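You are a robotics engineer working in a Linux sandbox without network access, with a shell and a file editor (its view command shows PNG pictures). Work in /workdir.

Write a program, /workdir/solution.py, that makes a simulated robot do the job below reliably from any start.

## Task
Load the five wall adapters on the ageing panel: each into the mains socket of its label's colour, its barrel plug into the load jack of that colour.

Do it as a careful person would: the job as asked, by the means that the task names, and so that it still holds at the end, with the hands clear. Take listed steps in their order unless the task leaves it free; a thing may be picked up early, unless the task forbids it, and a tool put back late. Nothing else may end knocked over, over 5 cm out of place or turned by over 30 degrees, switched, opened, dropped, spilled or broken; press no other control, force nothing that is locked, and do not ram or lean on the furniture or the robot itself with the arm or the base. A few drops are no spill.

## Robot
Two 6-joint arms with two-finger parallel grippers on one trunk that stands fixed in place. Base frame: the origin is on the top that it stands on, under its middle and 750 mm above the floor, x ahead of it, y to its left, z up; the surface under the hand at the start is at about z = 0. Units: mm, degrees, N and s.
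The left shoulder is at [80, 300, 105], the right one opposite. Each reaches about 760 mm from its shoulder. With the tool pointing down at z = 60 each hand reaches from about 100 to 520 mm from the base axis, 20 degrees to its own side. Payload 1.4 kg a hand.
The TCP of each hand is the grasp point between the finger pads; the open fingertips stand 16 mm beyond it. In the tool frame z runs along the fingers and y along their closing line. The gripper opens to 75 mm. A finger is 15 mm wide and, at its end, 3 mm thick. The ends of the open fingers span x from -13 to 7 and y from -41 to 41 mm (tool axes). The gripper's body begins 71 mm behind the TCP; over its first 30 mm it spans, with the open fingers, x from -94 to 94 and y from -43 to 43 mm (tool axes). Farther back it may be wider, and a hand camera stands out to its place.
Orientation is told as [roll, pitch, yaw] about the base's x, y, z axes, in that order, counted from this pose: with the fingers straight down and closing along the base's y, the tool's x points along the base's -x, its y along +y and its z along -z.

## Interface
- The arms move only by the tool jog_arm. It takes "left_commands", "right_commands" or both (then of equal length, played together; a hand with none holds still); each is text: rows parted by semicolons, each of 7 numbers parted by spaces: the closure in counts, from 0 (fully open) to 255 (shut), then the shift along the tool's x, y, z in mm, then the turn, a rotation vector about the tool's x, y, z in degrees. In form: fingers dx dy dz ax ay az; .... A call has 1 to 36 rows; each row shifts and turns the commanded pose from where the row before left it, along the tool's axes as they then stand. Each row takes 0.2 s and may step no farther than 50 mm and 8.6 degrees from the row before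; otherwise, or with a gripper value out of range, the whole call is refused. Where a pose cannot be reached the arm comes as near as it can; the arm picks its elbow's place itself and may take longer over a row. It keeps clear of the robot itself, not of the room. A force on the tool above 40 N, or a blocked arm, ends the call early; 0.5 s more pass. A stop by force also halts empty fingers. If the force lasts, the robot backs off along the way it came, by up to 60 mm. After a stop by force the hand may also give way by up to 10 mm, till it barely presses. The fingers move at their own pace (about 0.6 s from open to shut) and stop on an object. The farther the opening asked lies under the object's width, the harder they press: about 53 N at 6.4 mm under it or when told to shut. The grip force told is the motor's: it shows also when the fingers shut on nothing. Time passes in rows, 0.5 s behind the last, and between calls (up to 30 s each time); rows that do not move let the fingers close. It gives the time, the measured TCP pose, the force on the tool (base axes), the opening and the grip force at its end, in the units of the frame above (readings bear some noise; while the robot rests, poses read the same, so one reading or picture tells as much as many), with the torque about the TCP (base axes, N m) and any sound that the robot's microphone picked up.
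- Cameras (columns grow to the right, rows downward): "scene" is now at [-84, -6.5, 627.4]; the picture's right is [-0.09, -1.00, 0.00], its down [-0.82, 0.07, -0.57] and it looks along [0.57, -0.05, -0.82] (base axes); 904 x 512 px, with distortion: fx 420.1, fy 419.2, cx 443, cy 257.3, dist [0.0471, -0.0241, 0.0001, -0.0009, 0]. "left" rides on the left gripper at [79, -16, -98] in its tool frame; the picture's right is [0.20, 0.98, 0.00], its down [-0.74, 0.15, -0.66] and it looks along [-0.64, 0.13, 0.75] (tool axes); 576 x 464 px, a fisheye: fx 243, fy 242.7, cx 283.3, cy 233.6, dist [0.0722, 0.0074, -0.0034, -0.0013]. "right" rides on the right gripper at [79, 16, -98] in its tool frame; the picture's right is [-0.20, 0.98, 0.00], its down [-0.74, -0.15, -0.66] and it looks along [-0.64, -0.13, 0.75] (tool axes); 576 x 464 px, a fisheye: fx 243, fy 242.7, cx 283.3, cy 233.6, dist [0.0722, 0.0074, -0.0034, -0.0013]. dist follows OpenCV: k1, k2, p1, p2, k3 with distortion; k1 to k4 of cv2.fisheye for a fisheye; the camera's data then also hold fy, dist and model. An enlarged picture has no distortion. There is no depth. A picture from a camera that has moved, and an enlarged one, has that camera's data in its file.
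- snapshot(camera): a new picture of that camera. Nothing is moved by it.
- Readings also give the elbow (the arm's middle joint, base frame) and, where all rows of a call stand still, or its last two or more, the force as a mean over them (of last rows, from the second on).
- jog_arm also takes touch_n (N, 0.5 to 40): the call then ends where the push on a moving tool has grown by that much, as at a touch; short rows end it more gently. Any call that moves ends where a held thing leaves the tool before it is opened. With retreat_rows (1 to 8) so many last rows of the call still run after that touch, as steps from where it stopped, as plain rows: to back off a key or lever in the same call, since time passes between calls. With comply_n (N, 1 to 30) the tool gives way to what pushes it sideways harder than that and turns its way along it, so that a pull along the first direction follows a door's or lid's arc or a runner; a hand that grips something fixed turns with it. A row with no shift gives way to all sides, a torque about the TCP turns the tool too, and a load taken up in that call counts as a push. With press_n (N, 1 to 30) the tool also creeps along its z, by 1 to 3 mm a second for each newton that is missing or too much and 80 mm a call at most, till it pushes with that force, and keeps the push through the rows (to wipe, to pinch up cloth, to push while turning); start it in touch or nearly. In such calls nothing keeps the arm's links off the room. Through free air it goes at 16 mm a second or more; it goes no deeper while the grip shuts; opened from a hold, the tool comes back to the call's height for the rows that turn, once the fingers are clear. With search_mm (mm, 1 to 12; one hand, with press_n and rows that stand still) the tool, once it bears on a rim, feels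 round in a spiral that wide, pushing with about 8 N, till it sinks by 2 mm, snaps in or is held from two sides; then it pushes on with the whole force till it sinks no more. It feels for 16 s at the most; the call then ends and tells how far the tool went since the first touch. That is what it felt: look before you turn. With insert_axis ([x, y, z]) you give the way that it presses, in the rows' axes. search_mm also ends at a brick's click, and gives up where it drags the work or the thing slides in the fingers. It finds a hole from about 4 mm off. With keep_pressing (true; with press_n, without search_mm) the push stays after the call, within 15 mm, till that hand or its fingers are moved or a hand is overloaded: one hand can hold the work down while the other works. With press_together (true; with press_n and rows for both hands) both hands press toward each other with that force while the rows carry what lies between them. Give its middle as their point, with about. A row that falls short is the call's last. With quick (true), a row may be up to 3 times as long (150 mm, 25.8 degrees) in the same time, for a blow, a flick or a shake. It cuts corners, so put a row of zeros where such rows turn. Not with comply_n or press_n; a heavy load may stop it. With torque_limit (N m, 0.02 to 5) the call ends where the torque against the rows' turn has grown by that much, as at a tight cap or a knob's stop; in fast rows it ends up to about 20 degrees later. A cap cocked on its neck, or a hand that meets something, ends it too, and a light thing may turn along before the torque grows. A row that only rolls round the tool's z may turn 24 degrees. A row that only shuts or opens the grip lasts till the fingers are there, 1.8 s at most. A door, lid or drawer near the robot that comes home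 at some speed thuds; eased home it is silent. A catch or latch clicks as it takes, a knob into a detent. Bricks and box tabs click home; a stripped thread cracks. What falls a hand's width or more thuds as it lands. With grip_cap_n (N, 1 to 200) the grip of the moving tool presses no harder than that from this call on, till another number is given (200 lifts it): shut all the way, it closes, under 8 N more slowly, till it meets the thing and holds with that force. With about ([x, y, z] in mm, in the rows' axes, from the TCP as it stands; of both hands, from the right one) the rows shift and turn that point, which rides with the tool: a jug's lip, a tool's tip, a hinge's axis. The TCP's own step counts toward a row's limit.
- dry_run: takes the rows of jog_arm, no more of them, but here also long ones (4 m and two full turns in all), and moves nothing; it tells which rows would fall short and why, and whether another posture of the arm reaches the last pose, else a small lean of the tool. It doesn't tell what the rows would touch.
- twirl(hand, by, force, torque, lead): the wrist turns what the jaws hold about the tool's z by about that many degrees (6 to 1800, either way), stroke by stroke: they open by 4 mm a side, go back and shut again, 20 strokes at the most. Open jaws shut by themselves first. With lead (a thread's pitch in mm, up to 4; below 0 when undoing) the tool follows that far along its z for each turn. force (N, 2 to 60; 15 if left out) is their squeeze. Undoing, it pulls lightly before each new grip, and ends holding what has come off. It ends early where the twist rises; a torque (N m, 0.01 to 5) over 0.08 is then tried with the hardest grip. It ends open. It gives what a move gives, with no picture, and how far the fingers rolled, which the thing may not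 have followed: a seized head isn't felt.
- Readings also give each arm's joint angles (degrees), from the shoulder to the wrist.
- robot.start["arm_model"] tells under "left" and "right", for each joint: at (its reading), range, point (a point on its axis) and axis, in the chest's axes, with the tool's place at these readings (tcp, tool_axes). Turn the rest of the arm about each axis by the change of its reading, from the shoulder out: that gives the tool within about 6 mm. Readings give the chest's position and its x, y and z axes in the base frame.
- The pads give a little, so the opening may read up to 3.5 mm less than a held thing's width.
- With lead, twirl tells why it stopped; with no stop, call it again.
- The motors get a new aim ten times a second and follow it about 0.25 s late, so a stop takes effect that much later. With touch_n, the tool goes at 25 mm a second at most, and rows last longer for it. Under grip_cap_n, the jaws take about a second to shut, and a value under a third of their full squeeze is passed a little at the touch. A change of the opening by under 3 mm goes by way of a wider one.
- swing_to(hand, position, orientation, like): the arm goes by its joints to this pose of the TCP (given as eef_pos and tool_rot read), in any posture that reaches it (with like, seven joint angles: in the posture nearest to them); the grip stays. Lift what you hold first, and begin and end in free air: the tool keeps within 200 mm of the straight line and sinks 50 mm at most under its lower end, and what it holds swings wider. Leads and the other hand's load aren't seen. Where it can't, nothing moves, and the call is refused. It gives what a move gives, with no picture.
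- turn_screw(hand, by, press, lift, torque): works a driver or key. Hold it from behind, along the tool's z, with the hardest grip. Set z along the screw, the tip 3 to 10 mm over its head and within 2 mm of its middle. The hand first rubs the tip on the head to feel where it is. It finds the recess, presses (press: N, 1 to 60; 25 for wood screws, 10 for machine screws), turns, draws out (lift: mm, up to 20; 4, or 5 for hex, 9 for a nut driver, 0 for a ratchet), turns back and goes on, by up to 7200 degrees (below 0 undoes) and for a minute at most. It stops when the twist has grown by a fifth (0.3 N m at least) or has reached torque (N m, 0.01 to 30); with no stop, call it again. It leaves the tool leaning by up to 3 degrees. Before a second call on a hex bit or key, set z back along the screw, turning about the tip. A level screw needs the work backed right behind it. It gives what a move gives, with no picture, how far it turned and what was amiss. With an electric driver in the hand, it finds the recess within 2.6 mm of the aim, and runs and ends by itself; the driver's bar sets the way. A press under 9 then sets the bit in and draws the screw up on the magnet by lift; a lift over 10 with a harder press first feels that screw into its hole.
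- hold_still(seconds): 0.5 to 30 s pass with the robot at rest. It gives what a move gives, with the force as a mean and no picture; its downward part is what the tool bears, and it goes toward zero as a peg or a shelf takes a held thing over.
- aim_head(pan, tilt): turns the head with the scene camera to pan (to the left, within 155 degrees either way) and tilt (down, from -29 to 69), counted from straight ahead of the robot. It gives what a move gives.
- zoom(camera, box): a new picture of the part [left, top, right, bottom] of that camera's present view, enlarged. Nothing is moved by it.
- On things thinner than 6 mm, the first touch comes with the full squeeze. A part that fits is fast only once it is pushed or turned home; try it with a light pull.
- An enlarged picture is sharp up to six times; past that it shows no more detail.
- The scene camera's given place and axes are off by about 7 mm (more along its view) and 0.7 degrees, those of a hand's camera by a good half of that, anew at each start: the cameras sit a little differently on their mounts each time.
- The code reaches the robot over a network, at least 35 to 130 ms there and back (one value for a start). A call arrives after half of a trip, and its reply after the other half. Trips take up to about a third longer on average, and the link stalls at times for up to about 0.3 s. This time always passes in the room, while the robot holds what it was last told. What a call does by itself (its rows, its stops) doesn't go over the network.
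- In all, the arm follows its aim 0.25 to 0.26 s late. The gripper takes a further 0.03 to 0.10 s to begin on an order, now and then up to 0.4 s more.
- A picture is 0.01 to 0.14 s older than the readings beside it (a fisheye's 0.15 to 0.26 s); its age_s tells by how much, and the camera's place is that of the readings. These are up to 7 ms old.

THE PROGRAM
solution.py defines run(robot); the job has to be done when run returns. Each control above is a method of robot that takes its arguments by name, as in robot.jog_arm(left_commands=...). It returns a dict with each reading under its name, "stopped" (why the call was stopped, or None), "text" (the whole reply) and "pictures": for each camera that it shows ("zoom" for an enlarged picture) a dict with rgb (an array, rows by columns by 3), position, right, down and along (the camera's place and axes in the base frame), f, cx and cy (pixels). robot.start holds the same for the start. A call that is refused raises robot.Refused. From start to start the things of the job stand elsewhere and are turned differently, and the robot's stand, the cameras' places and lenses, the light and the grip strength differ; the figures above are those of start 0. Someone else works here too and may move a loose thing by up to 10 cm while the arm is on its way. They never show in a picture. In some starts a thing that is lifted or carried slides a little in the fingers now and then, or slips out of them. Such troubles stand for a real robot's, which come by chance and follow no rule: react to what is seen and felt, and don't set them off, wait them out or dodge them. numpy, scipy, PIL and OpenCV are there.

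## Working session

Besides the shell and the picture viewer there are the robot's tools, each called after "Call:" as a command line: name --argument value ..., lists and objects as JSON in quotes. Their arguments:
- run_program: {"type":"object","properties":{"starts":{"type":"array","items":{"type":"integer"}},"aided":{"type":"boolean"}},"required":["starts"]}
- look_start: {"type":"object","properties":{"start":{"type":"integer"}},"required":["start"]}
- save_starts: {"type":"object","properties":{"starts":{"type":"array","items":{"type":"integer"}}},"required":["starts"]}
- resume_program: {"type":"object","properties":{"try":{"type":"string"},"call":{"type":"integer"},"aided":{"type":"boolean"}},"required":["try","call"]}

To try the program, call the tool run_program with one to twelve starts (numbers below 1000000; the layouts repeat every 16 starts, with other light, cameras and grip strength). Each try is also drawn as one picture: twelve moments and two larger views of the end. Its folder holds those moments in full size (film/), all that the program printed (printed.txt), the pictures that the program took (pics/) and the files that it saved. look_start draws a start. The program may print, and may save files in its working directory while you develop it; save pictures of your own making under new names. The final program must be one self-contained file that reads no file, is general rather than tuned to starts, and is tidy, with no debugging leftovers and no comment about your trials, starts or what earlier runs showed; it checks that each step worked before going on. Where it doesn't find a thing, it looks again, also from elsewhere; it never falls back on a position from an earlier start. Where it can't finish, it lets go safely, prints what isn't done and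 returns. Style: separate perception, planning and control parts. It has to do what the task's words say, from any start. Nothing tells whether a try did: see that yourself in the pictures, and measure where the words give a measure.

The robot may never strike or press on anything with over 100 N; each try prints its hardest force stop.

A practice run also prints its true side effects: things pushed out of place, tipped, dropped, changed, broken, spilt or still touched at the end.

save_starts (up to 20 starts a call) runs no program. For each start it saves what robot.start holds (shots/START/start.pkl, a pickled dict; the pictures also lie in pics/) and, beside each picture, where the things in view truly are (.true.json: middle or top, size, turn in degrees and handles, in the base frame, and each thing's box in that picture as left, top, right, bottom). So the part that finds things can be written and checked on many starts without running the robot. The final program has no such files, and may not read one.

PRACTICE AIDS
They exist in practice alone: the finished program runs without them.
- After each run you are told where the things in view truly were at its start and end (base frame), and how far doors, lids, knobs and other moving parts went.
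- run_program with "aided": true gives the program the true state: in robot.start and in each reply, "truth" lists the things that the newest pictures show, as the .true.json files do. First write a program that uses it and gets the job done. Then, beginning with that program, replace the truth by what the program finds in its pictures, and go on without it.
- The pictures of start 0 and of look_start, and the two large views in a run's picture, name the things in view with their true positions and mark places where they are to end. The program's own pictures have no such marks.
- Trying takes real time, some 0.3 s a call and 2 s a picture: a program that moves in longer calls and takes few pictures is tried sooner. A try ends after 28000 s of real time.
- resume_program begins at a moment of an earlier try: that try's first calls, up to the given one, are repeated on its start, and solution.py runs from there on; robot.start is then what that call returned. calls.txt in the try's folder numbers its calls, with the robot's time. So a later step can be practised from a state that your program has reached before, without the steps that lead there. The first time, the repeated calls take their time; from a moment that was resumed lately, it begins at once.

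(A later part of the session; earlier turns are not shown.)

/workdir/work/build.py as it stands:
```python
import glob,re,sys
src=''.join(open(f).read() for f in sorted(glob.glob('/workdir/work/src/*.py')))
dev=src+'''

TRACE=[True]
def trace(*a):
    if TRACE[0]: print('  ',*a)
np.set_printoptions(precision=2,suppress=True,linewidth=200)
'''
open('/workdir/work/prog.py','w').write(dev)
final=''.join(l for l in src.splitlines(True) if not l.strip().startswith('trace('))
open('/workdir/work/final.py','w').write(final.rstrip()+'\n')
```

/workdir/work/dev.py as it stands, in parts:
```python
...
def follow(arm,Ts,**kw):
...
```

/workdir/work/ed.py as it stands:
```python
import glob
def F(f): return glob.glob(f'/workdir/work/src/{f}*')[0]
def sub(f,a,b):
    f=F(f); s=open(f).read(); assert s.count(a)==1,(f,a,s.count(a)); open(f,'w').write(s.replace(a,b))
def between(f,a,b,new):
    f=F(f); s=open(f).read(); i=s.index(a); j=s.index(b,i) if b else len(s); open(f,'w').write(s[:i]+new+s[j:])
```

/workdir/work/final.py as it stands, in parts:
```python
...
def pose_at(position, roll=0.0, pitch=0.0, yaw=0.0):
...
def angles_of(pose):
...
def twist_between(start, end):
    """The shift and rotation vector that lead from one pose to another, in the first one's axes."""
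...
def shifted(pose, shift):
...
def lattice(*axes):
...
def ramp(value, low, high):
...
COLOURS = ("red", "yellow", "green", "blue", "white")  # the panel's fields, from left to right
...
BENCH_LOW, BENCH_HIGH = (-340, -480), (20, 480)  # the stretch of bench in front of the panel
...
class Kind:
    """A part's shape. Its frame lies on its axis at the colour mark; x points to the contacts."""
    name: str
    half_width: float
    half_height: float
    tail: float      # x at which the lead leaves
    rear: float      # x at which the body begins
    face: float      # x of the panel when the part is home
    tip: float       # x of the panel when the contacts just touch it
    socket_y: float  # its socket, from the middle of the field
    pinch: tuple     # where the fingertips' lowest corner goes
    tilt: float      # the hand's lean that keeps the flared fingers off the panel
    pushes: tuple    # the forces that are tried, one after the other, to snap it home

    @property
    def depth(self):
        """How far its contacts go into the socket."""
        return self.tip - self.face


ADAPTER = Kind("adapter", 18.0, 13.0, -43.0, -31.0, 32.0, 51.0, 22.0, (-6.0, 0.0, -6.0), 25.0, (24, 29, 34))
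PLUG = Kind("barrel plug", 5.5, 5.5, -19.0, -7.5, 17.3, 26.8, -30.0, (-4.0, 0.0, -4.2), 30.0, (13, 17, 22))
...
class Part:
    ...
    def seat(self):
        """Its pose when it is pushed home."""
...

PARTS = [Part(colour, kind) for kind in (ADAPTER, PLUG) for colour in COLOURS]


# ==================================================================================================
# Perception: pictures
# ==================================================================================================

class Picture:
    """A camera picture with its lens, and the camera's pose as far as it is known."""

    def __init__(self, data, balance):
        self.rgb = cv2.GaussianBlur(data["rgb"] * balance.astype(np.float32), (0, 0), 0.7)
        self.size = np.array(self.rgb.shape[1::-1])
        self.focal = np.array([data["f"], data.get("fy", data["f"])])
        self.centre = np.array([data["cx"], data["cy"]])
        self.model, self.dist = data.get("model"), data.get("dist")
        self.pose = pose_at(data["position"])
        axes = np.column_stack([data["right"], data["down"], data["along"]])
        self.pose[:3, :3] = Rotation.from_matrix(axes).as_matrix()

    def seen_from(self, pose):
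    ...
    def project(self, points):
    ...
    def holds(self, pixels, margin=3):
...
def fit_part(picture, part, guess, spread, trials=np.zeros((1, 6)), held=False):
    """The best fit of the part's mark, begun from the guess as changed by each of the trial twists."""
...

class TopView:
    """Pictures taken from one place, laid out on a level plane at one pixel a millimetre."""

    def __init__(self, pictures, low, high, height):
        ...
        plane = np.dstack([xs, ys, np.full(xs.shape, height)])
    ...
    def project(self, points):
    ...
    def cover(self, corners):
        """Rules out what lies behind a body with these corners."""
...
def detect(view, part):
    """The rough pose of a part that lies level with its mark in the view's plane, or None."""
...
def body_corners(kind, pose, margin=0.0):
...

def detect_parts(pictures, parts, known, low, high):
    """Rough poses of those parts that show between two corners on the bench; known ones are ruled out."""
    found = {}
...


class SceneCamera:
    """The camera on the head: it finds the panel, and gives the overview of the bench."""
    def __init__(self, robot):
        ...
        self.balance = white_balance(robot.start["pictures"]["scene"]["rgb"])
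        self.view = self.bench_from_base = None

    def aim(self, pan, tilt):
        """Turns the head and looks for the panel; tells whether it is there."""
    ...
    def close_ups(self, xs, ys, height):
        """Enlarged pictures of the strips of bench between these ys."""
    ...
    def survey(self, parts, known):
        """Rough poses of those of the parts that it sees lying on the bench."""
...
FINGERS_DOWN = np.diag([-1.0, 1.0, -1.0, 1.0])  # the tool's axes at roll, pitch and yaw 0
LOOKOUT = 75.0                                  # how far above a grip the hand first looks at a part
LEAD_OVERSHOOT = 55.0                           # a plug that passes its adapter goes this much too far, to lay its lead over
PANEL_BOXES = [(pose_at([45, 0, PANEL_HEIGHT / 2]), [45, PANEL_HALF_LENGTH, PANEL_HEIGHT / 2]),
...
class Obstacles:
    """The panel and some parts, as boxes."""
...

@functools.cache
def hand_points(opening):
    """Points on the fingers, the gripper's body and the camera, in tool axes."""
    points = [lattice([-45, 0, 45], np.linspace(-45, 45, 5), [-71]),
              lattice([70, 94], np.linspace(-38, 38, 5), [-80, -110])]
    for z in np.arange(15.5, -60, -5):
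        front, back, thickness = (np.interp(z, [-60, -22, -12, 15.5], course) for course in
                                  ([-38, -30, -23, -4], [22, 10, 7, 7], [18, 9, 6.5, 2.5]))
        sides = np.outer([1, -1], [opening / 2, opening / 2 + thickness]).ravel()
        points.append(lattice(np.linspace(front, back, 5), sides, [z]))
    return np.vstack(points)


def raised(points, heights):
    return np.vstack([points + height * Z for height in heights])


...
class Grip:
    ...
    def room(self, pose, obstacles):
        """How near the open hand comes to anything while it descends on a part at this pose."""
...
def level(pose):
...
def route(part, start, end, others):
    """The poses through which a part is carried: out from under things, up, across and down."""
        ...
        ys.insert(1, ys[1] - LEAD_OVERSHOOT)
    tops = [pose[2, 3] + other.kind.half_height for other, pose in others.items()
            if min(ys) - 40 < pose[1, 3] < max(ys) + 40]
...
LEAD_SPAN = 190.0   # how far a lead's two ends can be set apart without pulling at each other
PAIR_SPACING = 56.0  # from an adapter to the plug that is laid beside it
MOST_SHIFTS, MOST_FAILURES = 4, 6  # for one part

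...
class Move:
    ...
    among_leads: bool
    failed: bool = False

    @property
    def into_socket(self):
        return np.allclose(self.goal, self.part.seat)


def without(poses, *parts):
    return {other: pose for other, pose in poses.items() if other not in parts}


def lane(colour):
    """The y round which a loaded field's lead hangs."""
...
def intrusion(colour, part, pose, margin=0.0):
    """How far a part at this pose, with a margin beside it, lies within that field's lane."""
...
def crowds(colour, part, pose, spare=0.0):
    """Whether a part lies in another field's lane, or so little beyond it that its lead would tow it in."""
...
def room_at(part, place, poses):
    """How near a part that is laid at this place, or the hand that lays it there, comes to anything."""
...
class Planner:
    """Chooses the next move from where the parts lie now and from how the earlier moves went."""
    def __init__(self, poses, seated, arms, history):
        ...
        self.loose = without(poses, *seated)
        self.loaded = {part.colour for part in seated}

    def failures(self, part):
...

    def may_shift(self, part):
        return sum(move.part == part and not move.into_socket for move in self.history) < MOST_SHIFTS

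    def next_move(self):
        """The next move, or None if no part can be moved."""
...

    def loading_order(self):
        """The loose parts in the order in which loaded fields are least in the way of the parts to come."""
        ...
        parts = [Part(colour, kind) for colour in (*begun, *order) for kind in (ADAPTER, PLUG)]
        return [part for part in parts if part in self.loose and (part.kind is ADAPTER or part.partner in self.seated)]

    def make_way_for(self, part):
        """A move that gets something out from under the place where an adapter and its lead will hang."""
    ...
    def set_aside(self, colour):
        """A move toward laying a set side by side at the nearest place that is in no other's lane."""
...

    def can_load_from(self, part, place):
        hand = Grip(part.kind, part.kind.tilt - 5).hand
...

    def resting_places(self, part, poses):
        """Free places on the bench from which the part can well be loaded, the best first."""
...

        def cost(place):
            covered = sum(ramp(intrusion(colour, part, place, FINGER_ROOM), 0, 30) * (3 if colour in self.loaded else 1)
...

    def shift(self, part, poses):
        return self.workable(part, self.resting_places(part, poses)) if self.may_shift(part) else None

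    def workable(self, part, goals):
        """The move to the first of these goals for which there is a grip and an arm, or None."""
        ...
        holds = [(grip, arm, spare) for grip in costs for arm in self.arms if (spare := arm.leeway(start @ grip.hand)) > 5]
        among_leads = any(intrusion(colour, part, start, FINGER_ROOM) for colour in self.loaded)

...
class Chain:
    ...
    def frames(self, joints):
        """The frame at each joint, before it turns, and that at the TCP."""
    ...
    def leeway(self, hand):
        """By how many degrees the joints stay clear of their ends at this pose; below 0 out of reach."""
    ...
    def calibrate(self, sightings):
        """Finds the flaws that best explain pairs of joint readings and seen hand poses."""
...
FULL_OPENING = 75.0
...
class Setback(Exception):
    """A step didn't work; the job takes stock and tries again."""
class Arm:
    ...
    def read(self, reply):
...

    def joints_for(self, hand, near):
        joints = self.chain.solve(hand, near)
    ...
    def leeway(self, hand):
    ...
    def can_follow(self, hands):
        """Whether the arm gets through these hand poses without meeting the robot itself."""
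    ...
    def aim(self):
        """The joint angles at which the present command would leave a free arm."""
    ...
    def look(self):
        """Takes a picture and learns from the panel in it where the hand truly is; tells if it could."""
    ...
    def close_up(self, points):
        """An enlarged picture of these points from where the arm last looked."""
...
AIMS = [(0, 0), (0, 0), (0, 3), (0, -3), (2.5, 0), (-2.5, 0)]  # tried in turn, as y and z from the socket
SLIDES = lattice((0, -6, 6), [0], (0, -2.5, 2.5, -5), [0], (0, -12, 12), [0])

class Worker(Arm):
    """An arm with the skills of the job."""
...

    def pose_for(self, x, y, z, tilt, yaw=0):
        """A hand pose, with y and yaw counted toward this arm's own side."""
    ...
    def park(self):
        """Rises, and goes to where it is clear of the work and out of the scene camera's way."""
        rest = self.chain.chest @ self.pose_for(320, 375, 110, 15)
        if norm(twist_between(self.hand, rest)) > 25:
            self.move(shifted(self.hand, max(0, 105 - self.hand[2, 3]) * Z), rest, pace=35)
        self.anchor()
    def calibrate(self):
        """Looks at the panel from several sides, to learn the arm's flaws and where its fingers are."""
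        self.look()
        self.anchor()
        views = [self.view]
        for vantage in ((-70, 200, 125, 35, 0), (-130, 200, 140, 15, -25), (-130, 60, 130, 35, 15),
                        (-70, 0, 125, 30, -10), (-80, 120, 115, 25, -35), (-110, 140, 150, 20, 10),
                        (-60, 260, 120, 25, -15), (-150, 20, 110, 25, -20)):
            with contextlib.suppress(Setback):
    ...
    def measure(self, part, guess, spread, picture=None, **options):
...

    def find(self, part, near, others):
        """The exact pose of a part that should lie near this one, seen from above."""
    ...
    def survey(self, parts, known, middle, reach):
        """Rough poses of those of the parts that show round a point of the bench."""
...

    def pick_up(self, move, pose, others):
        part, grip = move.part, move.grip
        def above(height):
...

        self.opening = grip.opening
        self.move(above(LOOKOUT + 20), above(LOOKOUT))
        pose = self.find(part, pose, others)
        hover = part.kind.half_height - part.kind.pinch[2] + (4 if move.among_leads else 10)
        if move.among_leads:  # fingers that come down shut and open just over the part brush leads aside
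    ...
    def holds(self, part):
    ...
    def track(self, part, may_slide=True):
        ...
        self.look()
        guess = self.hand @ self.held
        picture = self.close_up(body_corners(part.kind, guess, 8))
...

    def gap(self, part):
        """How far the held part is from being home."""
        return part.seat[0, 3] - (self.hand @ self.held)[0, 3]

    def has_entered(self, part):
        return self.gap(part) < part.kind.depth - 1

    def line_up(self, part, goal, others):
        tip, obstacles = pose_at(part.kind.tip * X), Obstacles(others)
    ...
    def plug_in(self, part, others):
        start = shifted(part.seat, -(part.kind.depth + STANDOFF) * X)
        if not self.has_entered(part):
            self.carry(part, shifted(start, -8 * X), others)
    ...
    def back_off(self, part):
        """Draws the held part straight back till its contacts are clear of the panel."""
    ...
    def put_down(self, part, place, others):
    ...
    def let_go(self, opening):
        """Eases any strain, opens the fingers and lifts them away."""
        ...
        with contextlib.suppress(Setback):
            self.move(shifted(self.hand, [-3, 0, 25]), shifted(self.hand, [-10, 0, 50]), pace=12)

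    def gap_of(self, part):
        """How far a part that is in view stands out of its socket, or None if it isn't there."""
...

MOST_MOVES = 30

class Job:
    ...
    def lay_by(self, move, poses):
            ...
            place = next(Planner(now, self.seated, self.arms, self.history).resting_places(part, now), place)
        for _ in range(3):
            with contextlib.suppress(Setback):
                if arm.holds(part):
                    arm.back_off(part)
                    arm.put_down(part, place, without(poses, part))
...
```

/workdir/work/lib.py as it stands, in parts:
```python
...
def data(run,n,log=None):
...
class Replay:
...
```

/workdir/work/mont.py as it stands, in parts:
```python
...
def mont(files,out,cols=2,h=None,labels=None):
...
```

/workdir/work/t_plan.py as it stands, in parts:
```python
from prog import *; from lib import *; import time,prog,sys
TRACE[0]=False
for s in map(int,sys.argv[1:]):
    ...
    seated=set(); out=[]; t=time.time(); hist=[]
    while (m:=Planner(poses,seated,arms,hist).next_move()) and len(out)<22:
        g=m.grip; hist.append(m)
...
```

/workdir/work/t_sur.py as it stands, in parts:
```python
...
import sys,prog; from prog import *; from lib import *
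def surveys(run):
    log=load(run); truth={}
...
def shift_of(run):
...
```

```bash
cd /workdir/work; cat > /tmp/e3.py <<'E'
from ed import *
# ---- perception
sub('c_','''class TopView:''','''def pose_in_socket(picture, part):
    """The pose of a part that sits in its socket, home or not; None if it doesn't show there."""
    trials = np.outer(-np.arange(0, part.kind.depth, 4), np.eye(6)[0])
    fit = fit_part(picture, part, part.seat, (3, 0.5, 0.1, 2, 0.5, 0.5), trials)
    trace("in socket", str(part), round(gap(part, fit.pose), 1), round(fit.share, 2))
    return fit.pose if fit.share > 0.35 else None


class TopView:''')
sub('a_','''PARTS = [Part(colour, kind) for kind in (ADAPTER, PLUG) for colour in COLOURS]
''','''PARTS = [Part(colour, kind) for kind in (ADAPTER, PLUG) for colour in COLOURS]
MOST_GAP = 1.5  # a part that stands out of its socket by no more than this is home


def gap(part, pose):
    return part.seat[0, 3] - pose[0, 3]


def is_home(part, pose):
    return pose is not None and gap(part, pose) < MOST_GAP and norm(pose[:3, 3] - part.seat[:3, 3]) < 5


def has_entered(part, pose):
    return gap(part, pose) < part.kind.depth - 1 and norm(pose[1:3, 3] - part.seat[1:3, 3]) < 8


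def without(poses, *parts):
    return {other: pose for other, pose in poses.items() if other not in parts}
''')
sub('e_','''def without(poses, *parts):
    return {other: pose for other, pose in poses.items() if other not in parts}


''','')
between('c_','def detect_parts',None,'''def detect_parts(pictures, parts, known, low, high, clutter=()):
    """Rough poses of those parts that show between two corners on the bench.

    What lies behind the known parts, or behind any of the clutter's sets of corners, is ruled out.
    """
    found = {}
    for kind in (ADAPTER, PLUG):
        wanted = [part for part in parts if part.kind is kind]
        if wanted:
            view = TopView(pictures, low, high, 2 * kind.half_height)
            for corners in (*clutter, *(body_corners(other.kind, pose) for other, pose in {**known, **found}.items())):
                view.cover(corners)
            found.update({part: pose for part in wanted if (pose := detect(view, part)) is not None})
    return found


''')
between('d_','    def survey',None,'''    def survey(self, known, clutter):
        """Rough poses of those parts, other than the known ones, that it sees lying on the bench."""
        self.strips = self.close_ups([BENCH_LOW[0] + 30, 10], np.linspace(BENCH_LOW[1], BENCH_HIGH[1], 4), 60)
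        trace("@", "survey", self.view.pose, self.balance, known, clutter)
        parts = [part for part in PARTS if part not in known]
        return detect_parts(self.strips, parts, known, BENCH_LOW, BENCH_HIGH, clutter)

    def shows_home(self, part):
        """Whether the last survey shows the part pushed home."""
        picture = min(self.strips, key=lambda strip: norm(strip.project(part.seat[:3, 3]) - strip.size / 2))
        return is_home(part, pose_in_socket(picture, part))


''')
sub('d_','''        self.view = self.bench_from_base = None
''','''        self.view = self.strips = self.bench_from_base = None
''')

# ---- planning
between('e_','    tops = [pose[2, 3]','    yaws =','''    passed = [pose for other, pose in others.items() if min(ys) - 30 < pose[1, 3] < max(ys) + 30]
    height = CARRYING_HEIGHT if passed else max(start[2, 3] + 20, end[2, 3] + 5, 35)
    nearest = -kind.tip - 12
    across = min(start[0, 3] - back, nearest - (60 if passed else 0))
''')
sub('e_','''LEAD_OVERSHOOT = 55.0 ''','''CARRYING_HEIGHT = 100.0                         # at which a part's lead, too, clears the other parts
LEAD_OVERSHOOT = 55.0 ''')
between('e_','    def next_move(self)','    def loading_order','''    def move_for(self, part, even_if_crowded):
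        """The next move toward getting this part home, or None."""
        if part.kind is ADAPTER and not has_entered(part, self.poses[part]):
            in_lane = [other for other, pose in self.loose.items() if crowds(part.colour, other, pose)]
            for other in sorted(in_lane, key=lambda other: abs(self.poses[other][1, 3] - lane(other.colour))):
                if move := self.set_aside(other):
                    return move
            if not even_if_crowded and any(intrusion(part.colour, other, self.poses[other]) > 12 for other in in_lane):
                return None
            plug = self.loose.get(part.partner)
            if plug is not None and Grip(PLUG, PLUG.tilt).room(plug, Obstacles({part: part.seat})) < 3:
                if move := self.shift(part.partner, self.resting_places(part.partner, {part: part.seat})):
                    return move
        return self.workable(part, [part.seat]) or self.shift(part, self.resting_places(part, {}))

''')
sub('e_','''        return [part for part in parts if part in self.loose and (part.kind is ADAPTER or part.partner in self.seated)]
''','''        due = [part for part in parts if part in self.loose and (part.kind is ADAPTER or part.partner in self.seated)]
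        return sorted(due, key=lambda part: len(self.failures(part)) >= MOST_FAILURES / 2)
''')
between('e_','    def make_way_for','    def can_load_from','''    def set_aside(self, part):
        """A move that takes a part out of the other fields' lanes; a partner that lies in its way goes first."""
        y, partner = self.poses[part][1, 3], self.loose.get(part.partner)
        for place in itertools.islice(self.waiting_places(part), 3):
            way = np.sign(place[1, 3] - y) if abs(place[1, 3] - y) > 15 else np.sign(y)
            limit = way * place[1, 3] + PAIR_SPACING
            if partner is not None and way * y < way * partner[1, 3] < limit - 10:
                beyond = self.waiting_places(part.partner, lambda y: way * y >= limit)
                move = self.shift(part.partner, itertools.islice(beyond, 3))
            else:
                move = self.shift(part, [place])
            if move:
                return move
        return None

    def waiting_places(self, part, allowed=lambda y: True):
        """Places in no other field's lane, free but for the part's partner, the nearest first."""
        start = self.poses[part][:2, 3]
        places = [pose_at([x, y, part.kind.half_height]) for x, y in lattice((-135, -115, -95), np.arange(-400, 386, 5))
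                  if allowed(y) and norm([x, y] - start) < LEAD_SPAN]
        for place in sorted(places, key=lambda place: abs(place[1, 3] - start[1]) + place[0, 3]):
            if (not any(crowds(colour, part, place, 12) for colour in COLOURS)
                    and room_at(part, place, without(self.poses, part.partner)) > 8 and self.can_load_from(part, place)):
                yield place

''')
between('e_','    def resting_places','        def cost(place)','''    def resting_places(self, part, coming):
        """Places from which the part can well be loaded, free also of the coming poses, the best first."""
        poses = {**self.poses, **coming}
        start, partner = poses[part], poses.get(part.partner, poses[part])

''')
between('e_','    def shift(self','    def workable','''    def shift(self, part, places):
        shifts = sum(move.part == part and not move.into_socket and not move.failed for move in self.history)
        return self.workable(part, places) if shifts < MOST_SHIFTS else None

''')
between('e_','    def may_shift','    def move_for','')
between('e_','        @functools.cache\n        def can_take',None,'''        @functools.cache
        def can_take(arm, tilt, turn):
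            hand = start @ Grip(part.kind, tilt, turn=turn).hand
            return arm.can_follow([shifted(hand, LOOKOUT * Z), hand, shifted(hand, -12 * X)])

        for goal in goals:
            rated = [(costs[grip] + 3 * ramp(min(spare, at_goal), 40, 0), grip, arm) for grip, arm, spare in holds
                     if grip.room(goal, obstacles) > 2 and (at_goal := arm.leeway(goal @ grip.hand)) > 5]
            rated.sort(key=lambda entry: entry[0])
            for _, grip, arm in itertools.islice((entry for entry in rated if can_take(entry[2], entry[1].tilt, entry[1].turn)), 8):
                if arm.can_follow([pose @ grip.hand for pose in route(part, start, goal, others)]):
                    return Move(part, arm, grip, goal, among_leads)
        return None


''')
sub('e_','''        among_leads = any(''','''        if not holds:
            return None
        among_leads = any(''')
sub('e_','MOST_SHIFTS, MOST_FAILURES = 4, 6','MOST_SHIFTS, MOST_FAILURES = 4, 8')

# ---- control
sub('f_','''    def joints_for(''','''    def bulk(self):
        """Sets of corners round its foot and its upper arm."""
        foot, shoulder, elbow = self.chain.frames(self.joints)[:3, :3, 3]
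        ring = np.array([pose_at(X, yaw=yaw)[:3, 0] for yaw in range(0, 360, 30)])
        return [np.vstack([foot * (X + Y) + 70 * ring, shoulder + 70 * ring]),
                np.vstack([shoulder + 45 * ring, elbow + 45 * ring])]

    def joints_for(''')
between('g_','    def find(','    def pick_up(','''    def find(self, part, known, middle, reach, expected=None):
        """The exact pose of a part that lies within reach of a point under the camera, or None."""
        picture = self.close_up(lattice(*np.column_stack([middle - reach, middle + reach]), [0, 26]))
        detected = detect_parts([self.view, picture], [part], known, middle - reach - 35, middle + reach + 35)
        for rough in (detected.get(part), expected):
            if rough is not None:
                fit = self.measure(part, rough, (4, 4, 1, 3, 3, 8), trials=TURNS)
                if fit.share > 0.5:
                    return fit.pose
        return None

    def look_over(self, spot):
        """Looks down on a point of the bench; tells whether the arm gets there."""
        for tilt in (25, 5, -15):
            hand = pose_at([min(spot[0], -65), spot[1], 115], pitch=-tilt) @ FINGERS_DOWN
            if self.leeway(hand) > 5 and self.can_follow([hand]):
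                self.move(hand)
                self.look()
                return True
        return False

    def approach(self, move, pose, others):
        """Goes over the part and gives its exact pose, or None if it isn't there."""
        self.opening = move.grip.opening
        lookout = shifted(level(pose) @ move.grip.hand, LOOKOUT * Z)
        self.move(shifted(lookout, 20 * Z), lookout)
        self.look()
        if has_entered(move.part, pose):
            return self.see_socket(move.part)
        return self.find(move.part, others, pose[:2, 3], 55, pose)

''')
sub('g_','''    def pick_up(self, move, pose, others):''','''    def pick_up(self, move, pose):''')
sub('g_','''        self.opening = grip.opening
        self.move(above(LOOKOUT + 20), above(LOOKOUT))
        pose = self.find(part, pose, others)
''','')
sub('g_','''                self.look()
                fit = self.measure(part, pose, (1, 2, 1, 2, 2, 3))
                if fit.share < 0.4:
                    raise Setback(f"the {part} has moved")
                pose = fit.pose
''','''                pose = self.follow(part, pose)
''')
sub('g_','''    def pick_up(self, move, pose):''','''    def follow(self, part, pose):
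        """Looks anew at a part that lies at about this pose."""
        from_hand = inv(self.hand) @ pose
        self.look()
        guess, spread = self.hand @ from_hand, (1, 2, 1, 2, 2, 3)
        picture = self.close_up(body_corners(part.kind, guess, 8))
        fit = self.measure(part, guess, spread, picture)
        if fit.share < 0.75:
            fit = self.measure(part, guess, spread, picture, trials=NUDGES)
        if fit.share < 0.4:
            raise Setback(f"the {part} doesn't show where it lay")
        return fit.pose

    def pick_up(self, move, pose):''')
sub('g_','''SLIDES = ''','''TURNS = lattice([0], [0], [0], [0], [0], (0, -14, 14))
NUDGES = lattice((0, -3, 3), (0, -3, 3), [0], [0], [0], (0, -10, 10))
SLIDES = ''')
between('g_','    def gap(self','    def line_up','')
s=open(F('g_')).read()
s=s.replace('self.gap(part)','gap(part, self.load)').replace('self.has_entered(part)','has_entered(part, self.load)').replace('(self.hand @ self.held)','self.load').replace('self.hand @ self.held','self.load')
open(F('g_'),'w').write(s)
sub('g_','''    def pose_for(''','''    @property
    def load(self):
        """The held part's pose on the bench."""
        return self.hand @ self.held

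    def pose_for(''')
sub('g_','''            if gap(part, self.load) < (MOST_GAP if snapped else 0.7):''','''            if gap(part, self.load) < (MOST_GAP if snapped else MOST_GAP / 2):''')
sub('g_','shifted(self.hand, [-3, 0, 25]), shifted(self.hand, [-10, 0, 50])','shifted(self.hand, [-2, 0, 25]), shifted(self.hand, [-4, 0, 50])')
between('g_','    def gap_of',None,'''    def see_socket(self, part):
        return pose_in_socket(self.close_up(body_corners(part.kind, part.seat, 12)), part)


''')
between('h_','MOST_MOVES',None,'''MOST_STEPS = 45


class Job:
    def __init__(self, robot):
        self.robot = robot
        self.scene = SceneCamera(robot)
        self.arms = []
        self.poses = {}         # where each part was last seen
        self.seen_close = {}    # what a hand's camera made of a part: its pose, or None if it wasn't found
        self.seated = set()
        self.history = []

    def work(self):
        self.get_ready()
        for _ in range(MOST_STEPS):
            self.take_stock()
            move = self.next_move() or (self.inspect() and self.next_move())
            if not move:
                return
            self.attempt(move)

    def get_ready(self):
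        if not any(self.scene.aim(pan, tilt) for pan, tilt in ((0, 56), (12, 48), (-12, 62))):
            raise Setback("the panel isn't to be seen")
        self.arms = [Worker(self.robot, side, self.scene.bench_from_base) for side in ("left", "right")]
        for arm in self.arms:
            arm.calibrate()
            arm.park()

    def note(self, part, pose):
        """Takes down what a hand's camera has seen of a part."""
        self.seen_close[part] = pose
        self.seated.discard(part)
        self.poses.pop(part, None)
        if is_home(part, pose):
            self.seated.add(part)
        if pose is not None:
            self.poses[part] = pose

    def take_stock(self):
        """Finds all parts: from above, and those that don't show there with a hand's camera."""
        before = self.poses
        known = {part: pose for part, pose in self.seen_close.items() if pose is not None}
        self.poses = {**known, **self.scene.survey(known, [bulk for arm in self.arms for bulk in arm.bulk()])}
        trace("MISSING", [str(part) for part in PARTS if part not in self.poses])
        for part in PARTS:
            if part not in self.poses and part not in self.seen_close:
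                self.search(part, before.get(part, self.poses.get(part.partner, part.seat)))

    def search(self, part, near):
        """Looks for a part with the hands' cameras: first at this pose, then ever further from it."""
        trace("NOTE search", str(part), near[:2, 3])
        spots = sorted(lattice((-90, -210), np.arange(-330, 331, 165)), key=lambda spot: norm(spot - near[:2, 3]))
        pose = None
        for spot in (near[:2, 3], *spots):
            arm, idle = self.arms if spot[1] > 0 else self.arms[::-1]
            with contextlib.suppress(Setback):
                idle.park()
                if arm.look_over(spot):
                    if norm(spot - part.seat[:2, 3]) < 115:
                        pose = arm.see_socket(part)
                    if pose is None:
                        pose = arm.find(part, without(self.poses, part), spot, 85)
            if pose is not None:
                break
        trace("NOTE found", None if pose is None else (pose[:3, 3], angles_of(pose)))
        self.note(part, pose)
        arm.park()

    def inspect(self):
        """Checks that the loaded parts are still home; tells whether any has come loose."""
        doubtful = [part for part in self.seated if not self.scene.shows_home(part)]
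        for part in doubtful:
            self.search(part, part.seat)
        return not self.seated.issuperset(doubtful)

    def next_move(self):
        """The next move. A part is passed over only after a close look has shown how it truly lies."""
        planner = Planner(self.poses, self.seated, self.arms, self.history)
        for even_if_crowded, part in itertools.product((False, True), planner.loading_order()):
            if move := planner.move_for(part, even_if_crowded):
                return move
            if part not in self.seen_close:
                self.search(part, self.poses[part])
                return self.next_move()
        return None

    def attempt(self, move):
        """Carries a move out, unless a look from close by shows the part elsewhere than planned for."""
        part, arm, planned = move.part, move.arm, self.poses[move.part]
        trace("MOVE", str(part), arm.side, planned[:2, 3].round(), angles_of(planned)[2].round(), "->", move.goal[:2, 3].round(), angles_of(move.goal)[2].round(), "grip", move.grip.tilt, move.grip.slide, move.grip.gap, move.grip.turn, move.among_leads)
        try:
            pose = arm.approach(move, planned, without(self.poses, part))
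            self.note(part, pose)
            if pose is None:
                self.search(part, planned)
            elif move.suits(planned, pose, without(self.poses, part)):
                self.carry_out(move)
            else:
                trace("NOTE elsewhere", pose[:3, 3], angles_of(pose))
        except Setback as setback:
            print(f"Setback: {setback}.")
            move.failed = True
            self.recover(move)
        if move.failed or move.done:
            self.history.append(move)
        arm.park()

    def carry_out(self, move):
        part, arm, others = move.part, move.arm, without(self.poses, move.part)
        self.seen_close = {other: pose for other, pose in self.seen_close.items()
                           if other in self.seated or (other.colour != part.colour and pose is not None)}
        arm.pick_up(move, self.poses[part])
        if move.into_socket:
            arm.plug_in(part, others)
        else:
            arm.put_down(part, move.goal, others)
        arm.let_go(move.grip.opening)
        self.poses[part], move.done = move.goal, True
        if move.into_socket:
            arm.look()
            if (pose := arm.see_socket(part)) is not None:
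                self.note(part, pose)
            if part not in self.seated:
                raise Setback(f"the {part} hasn't stayed home")

    def recover(self, move):
        """Frees the hand after a setback. What it still holds goes below its socket, or back where it lay."""
        part, arm = move.part, move.arm
        if arm.holds(part):
            now, place = {**self.poses, part: arm.load}, self.poses[part]
            if norm(arm.load[:3, 3] - part.seat[:3, 3]) < 45:
                place = next(Planner(now, self.seated, self.arms, self.history).resting_places(part, {}), place)
            for _ in range(3):
                with contextlib.suppress(Setback):
                    if arm.holds(part):
                        arm.back_off(part)
                        arm.put_down(part, place, without(self.poses, part))
                    break
        if arm.held is not None:
            self.poses[part] = arm.load
        arm.let_go(move.grip.opening)


def run(robot):
    job = Job(robot)
    try:
        job.work()
    except (Setback, robot.Refused) as trouble:
        print(f"Stopped: {trouble}.")
        for arm in job.arms:
            arm.let_go(FULL_OPENING)
    undone = [str(part) for part in PARTS if part not in job.seated]
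    print(f"Not plugged in: {', '.join(undone)}." if undone else "All five adapters and their plugs are home.")
''')
sub('e_','''    failed: bool = False
''','''    done: bool = False
    failed: bool = False
''')
sub('e_','''        return np.allclose(self.goal, self.part.seat)
''','''        return np.allclose(self.goal, self.part.seat)

    def suits(self, planned, found, others):
        """Whether it still works for a part that is found at a pose other than the one planned for."""
        change = twist_between(level(planned), level(found))
        return norm(change[:3]) < 15 and abs(change[5]) < 25 and self.grip.room(level(found), Obstacles(others)) > 1
''')
sub('e_','not move.into_socket and not move.failed','move.done and not move.into_socket')
sub('g_','''        if norm(twist_between(self.hand, rest)) > 25:
            self.move(''','''        for _ in range(3):
            with contextlib.suppress(Setback):
                if norm(twist_between(self.hand, rest)) > 25:
                    self.move(''')
E
PYTHONPATH=. python3 /tmp/e3.py && python3 build.py
sed -i 's/while (m:=Planner(poses,seated,arms,hist).next_move())/while (m:=nm(Planner(poses,seated,arms,hist)))/; s/^TRACE\[0\]=False/TRACE[0]=False\ndef nm(P): return next((m for e in(0,1) for q in P.loading_order() if (m:=P.move_for(q,e))),None)/' t_plan.py
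export OMP_NUM_THREADS=1 OPENBLAS_NUM_THREADS=1; (timeout 550 python3 t_plan.py 0 2 4 6 8 10 12 14 > /tmp/p0.txt 2>&1 & timeout 550 python3 t_plan.py 1 3 5 7 9 11 13 15 > /tmp/p1.txt 2>&1; wait); cat /tmp/p0.txt /tmp/p1.txt
python3 - <<'E'
from t_sur import *; import mont
TRACE[0]=False
ims=[]
for run in('012_start0','012_start3'):
    n,log,kept,truth=list(surveys(run))[6]; B=shift_of(run)
    R=Replay(run); arms=[Worker(R,s,B) for s in('left','right')]
    last=[l[2] for l in log[:n] if 'time' in l[2]][-1]
    ps=[Picture(data(run,i,log),kept[2]).seen_from(kept[1]) for i in(n-2,n-1,n)]
    v=TopView(ps,BENCH_LOW,BENCH_HIGH,11)
    for a in arms:
        a.read(last)
        for c in a.bulk(): v.cover(c)
    im=v.rgb.copy(); im[v.free==0]*=[1,.6,.6]; ims.append(bgr(im).transpose(1,0,2)[::-1,::-1].copy())
mont.mont(ims,'b.png',2,None,['0','3'])
E
```

```text
0 -42 10 Yl>-135,360 yl>-135,300 Rl rl br>-135,-380 Br>-135,-320 Wr wr Gr gr Yl yl* Br br* 40s
2 -3 10 Yl>-135,360 yl>-135,300 Rl rl br>-135,-380 Br>-135,-320 Wr wr Gr gl(35,0,8) Yl yl* Br br* 38s
4 -49 10 Yl>-135,360 yl>-135,300 Rl rl br>-135,-380 Br>-135,-320 Wr wr(25,0,8) Gr gr Yl yl* Br br* 37s
6 -54 10 yl>-135,300 Rl rl br>-135,-380 Br>-135,-320 Wr wr(25,0,8) Gr gr Yl yl* Br br* 31s
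8 -50 10 Yl>-135,360 yl>-135,300 Rl rl br>-135,-380 Br>-135,-320 Wr wr Gr gr Yl yl* Br br* 33s
10 -52 10 Yl>-135,360 yl>-135,300 Rl rl br>-135,-380 Br>-135,-320 Wr wr Gr gr Yl yl* Br br* 34s
12 -39 10 Yl>-135,360 yl>-135,300 Rl rl br>-135,-380 Br>-135,-320 Wr wr Gr gr* Yl yl* Br br* 32s
14 28 10 yl>-135,310 Rl rl br>-135,-380 Br>-135,-320 Wr wr Gl gl Yl yl* Br br* 31s
1 -7 10 Yl>-135,360 yl>-135,300 Rl rl br>-135,-380 Br>-135,-320 Wr wr Gr gl(35,0,8) Yl yl* Br br* 38s
3 54 10 Yl>-135,360 yl>-135,300 Rl rl br>-135,-380 Br>-135,-320 Wr wr Gl gl Yl yl* Br br* 37s
5 -43 10 Yl>-135,360 yl>-135,300 Rl rl br>-135,-380 Br>-135,-320 Wr wr Gr gr Yl yl* Br br* 37s
7 -56 10 Yl>-135,360 yl>-135,300 Rl rl br>-135,-380 Br>-135,-320 Wr wr(25,0,8) Gr gr Yl yl* Br br* 33s
9 -5 10 Yl>-135,360 yl>-135,300 Rl rl br>-135,-380 Br>-135,-320 Wr wr Gr gl(35,0,8) Yl yl* Br br* 32s
11 42 10 Yl>-135,360 yl>-135,300 Rl rl br>-135,-380 Br>-135,-320 Wr wr Gr(30,0,8) gl Yl yl* Br br* 34s
13 42 10 Yl>-135,360 yl>-135,300 Rl rl br>-135,-380 Br>-135,-320 Wr wr(25,0,8) Gl gl Yl yl* Br br* 33s
15 -47 10 Yl>-135,360 yl>-135,300 Rl rl br>-135,-380 Br>-135,-320 Wr wr Gr gr Yl yl* Br br* 35s
```

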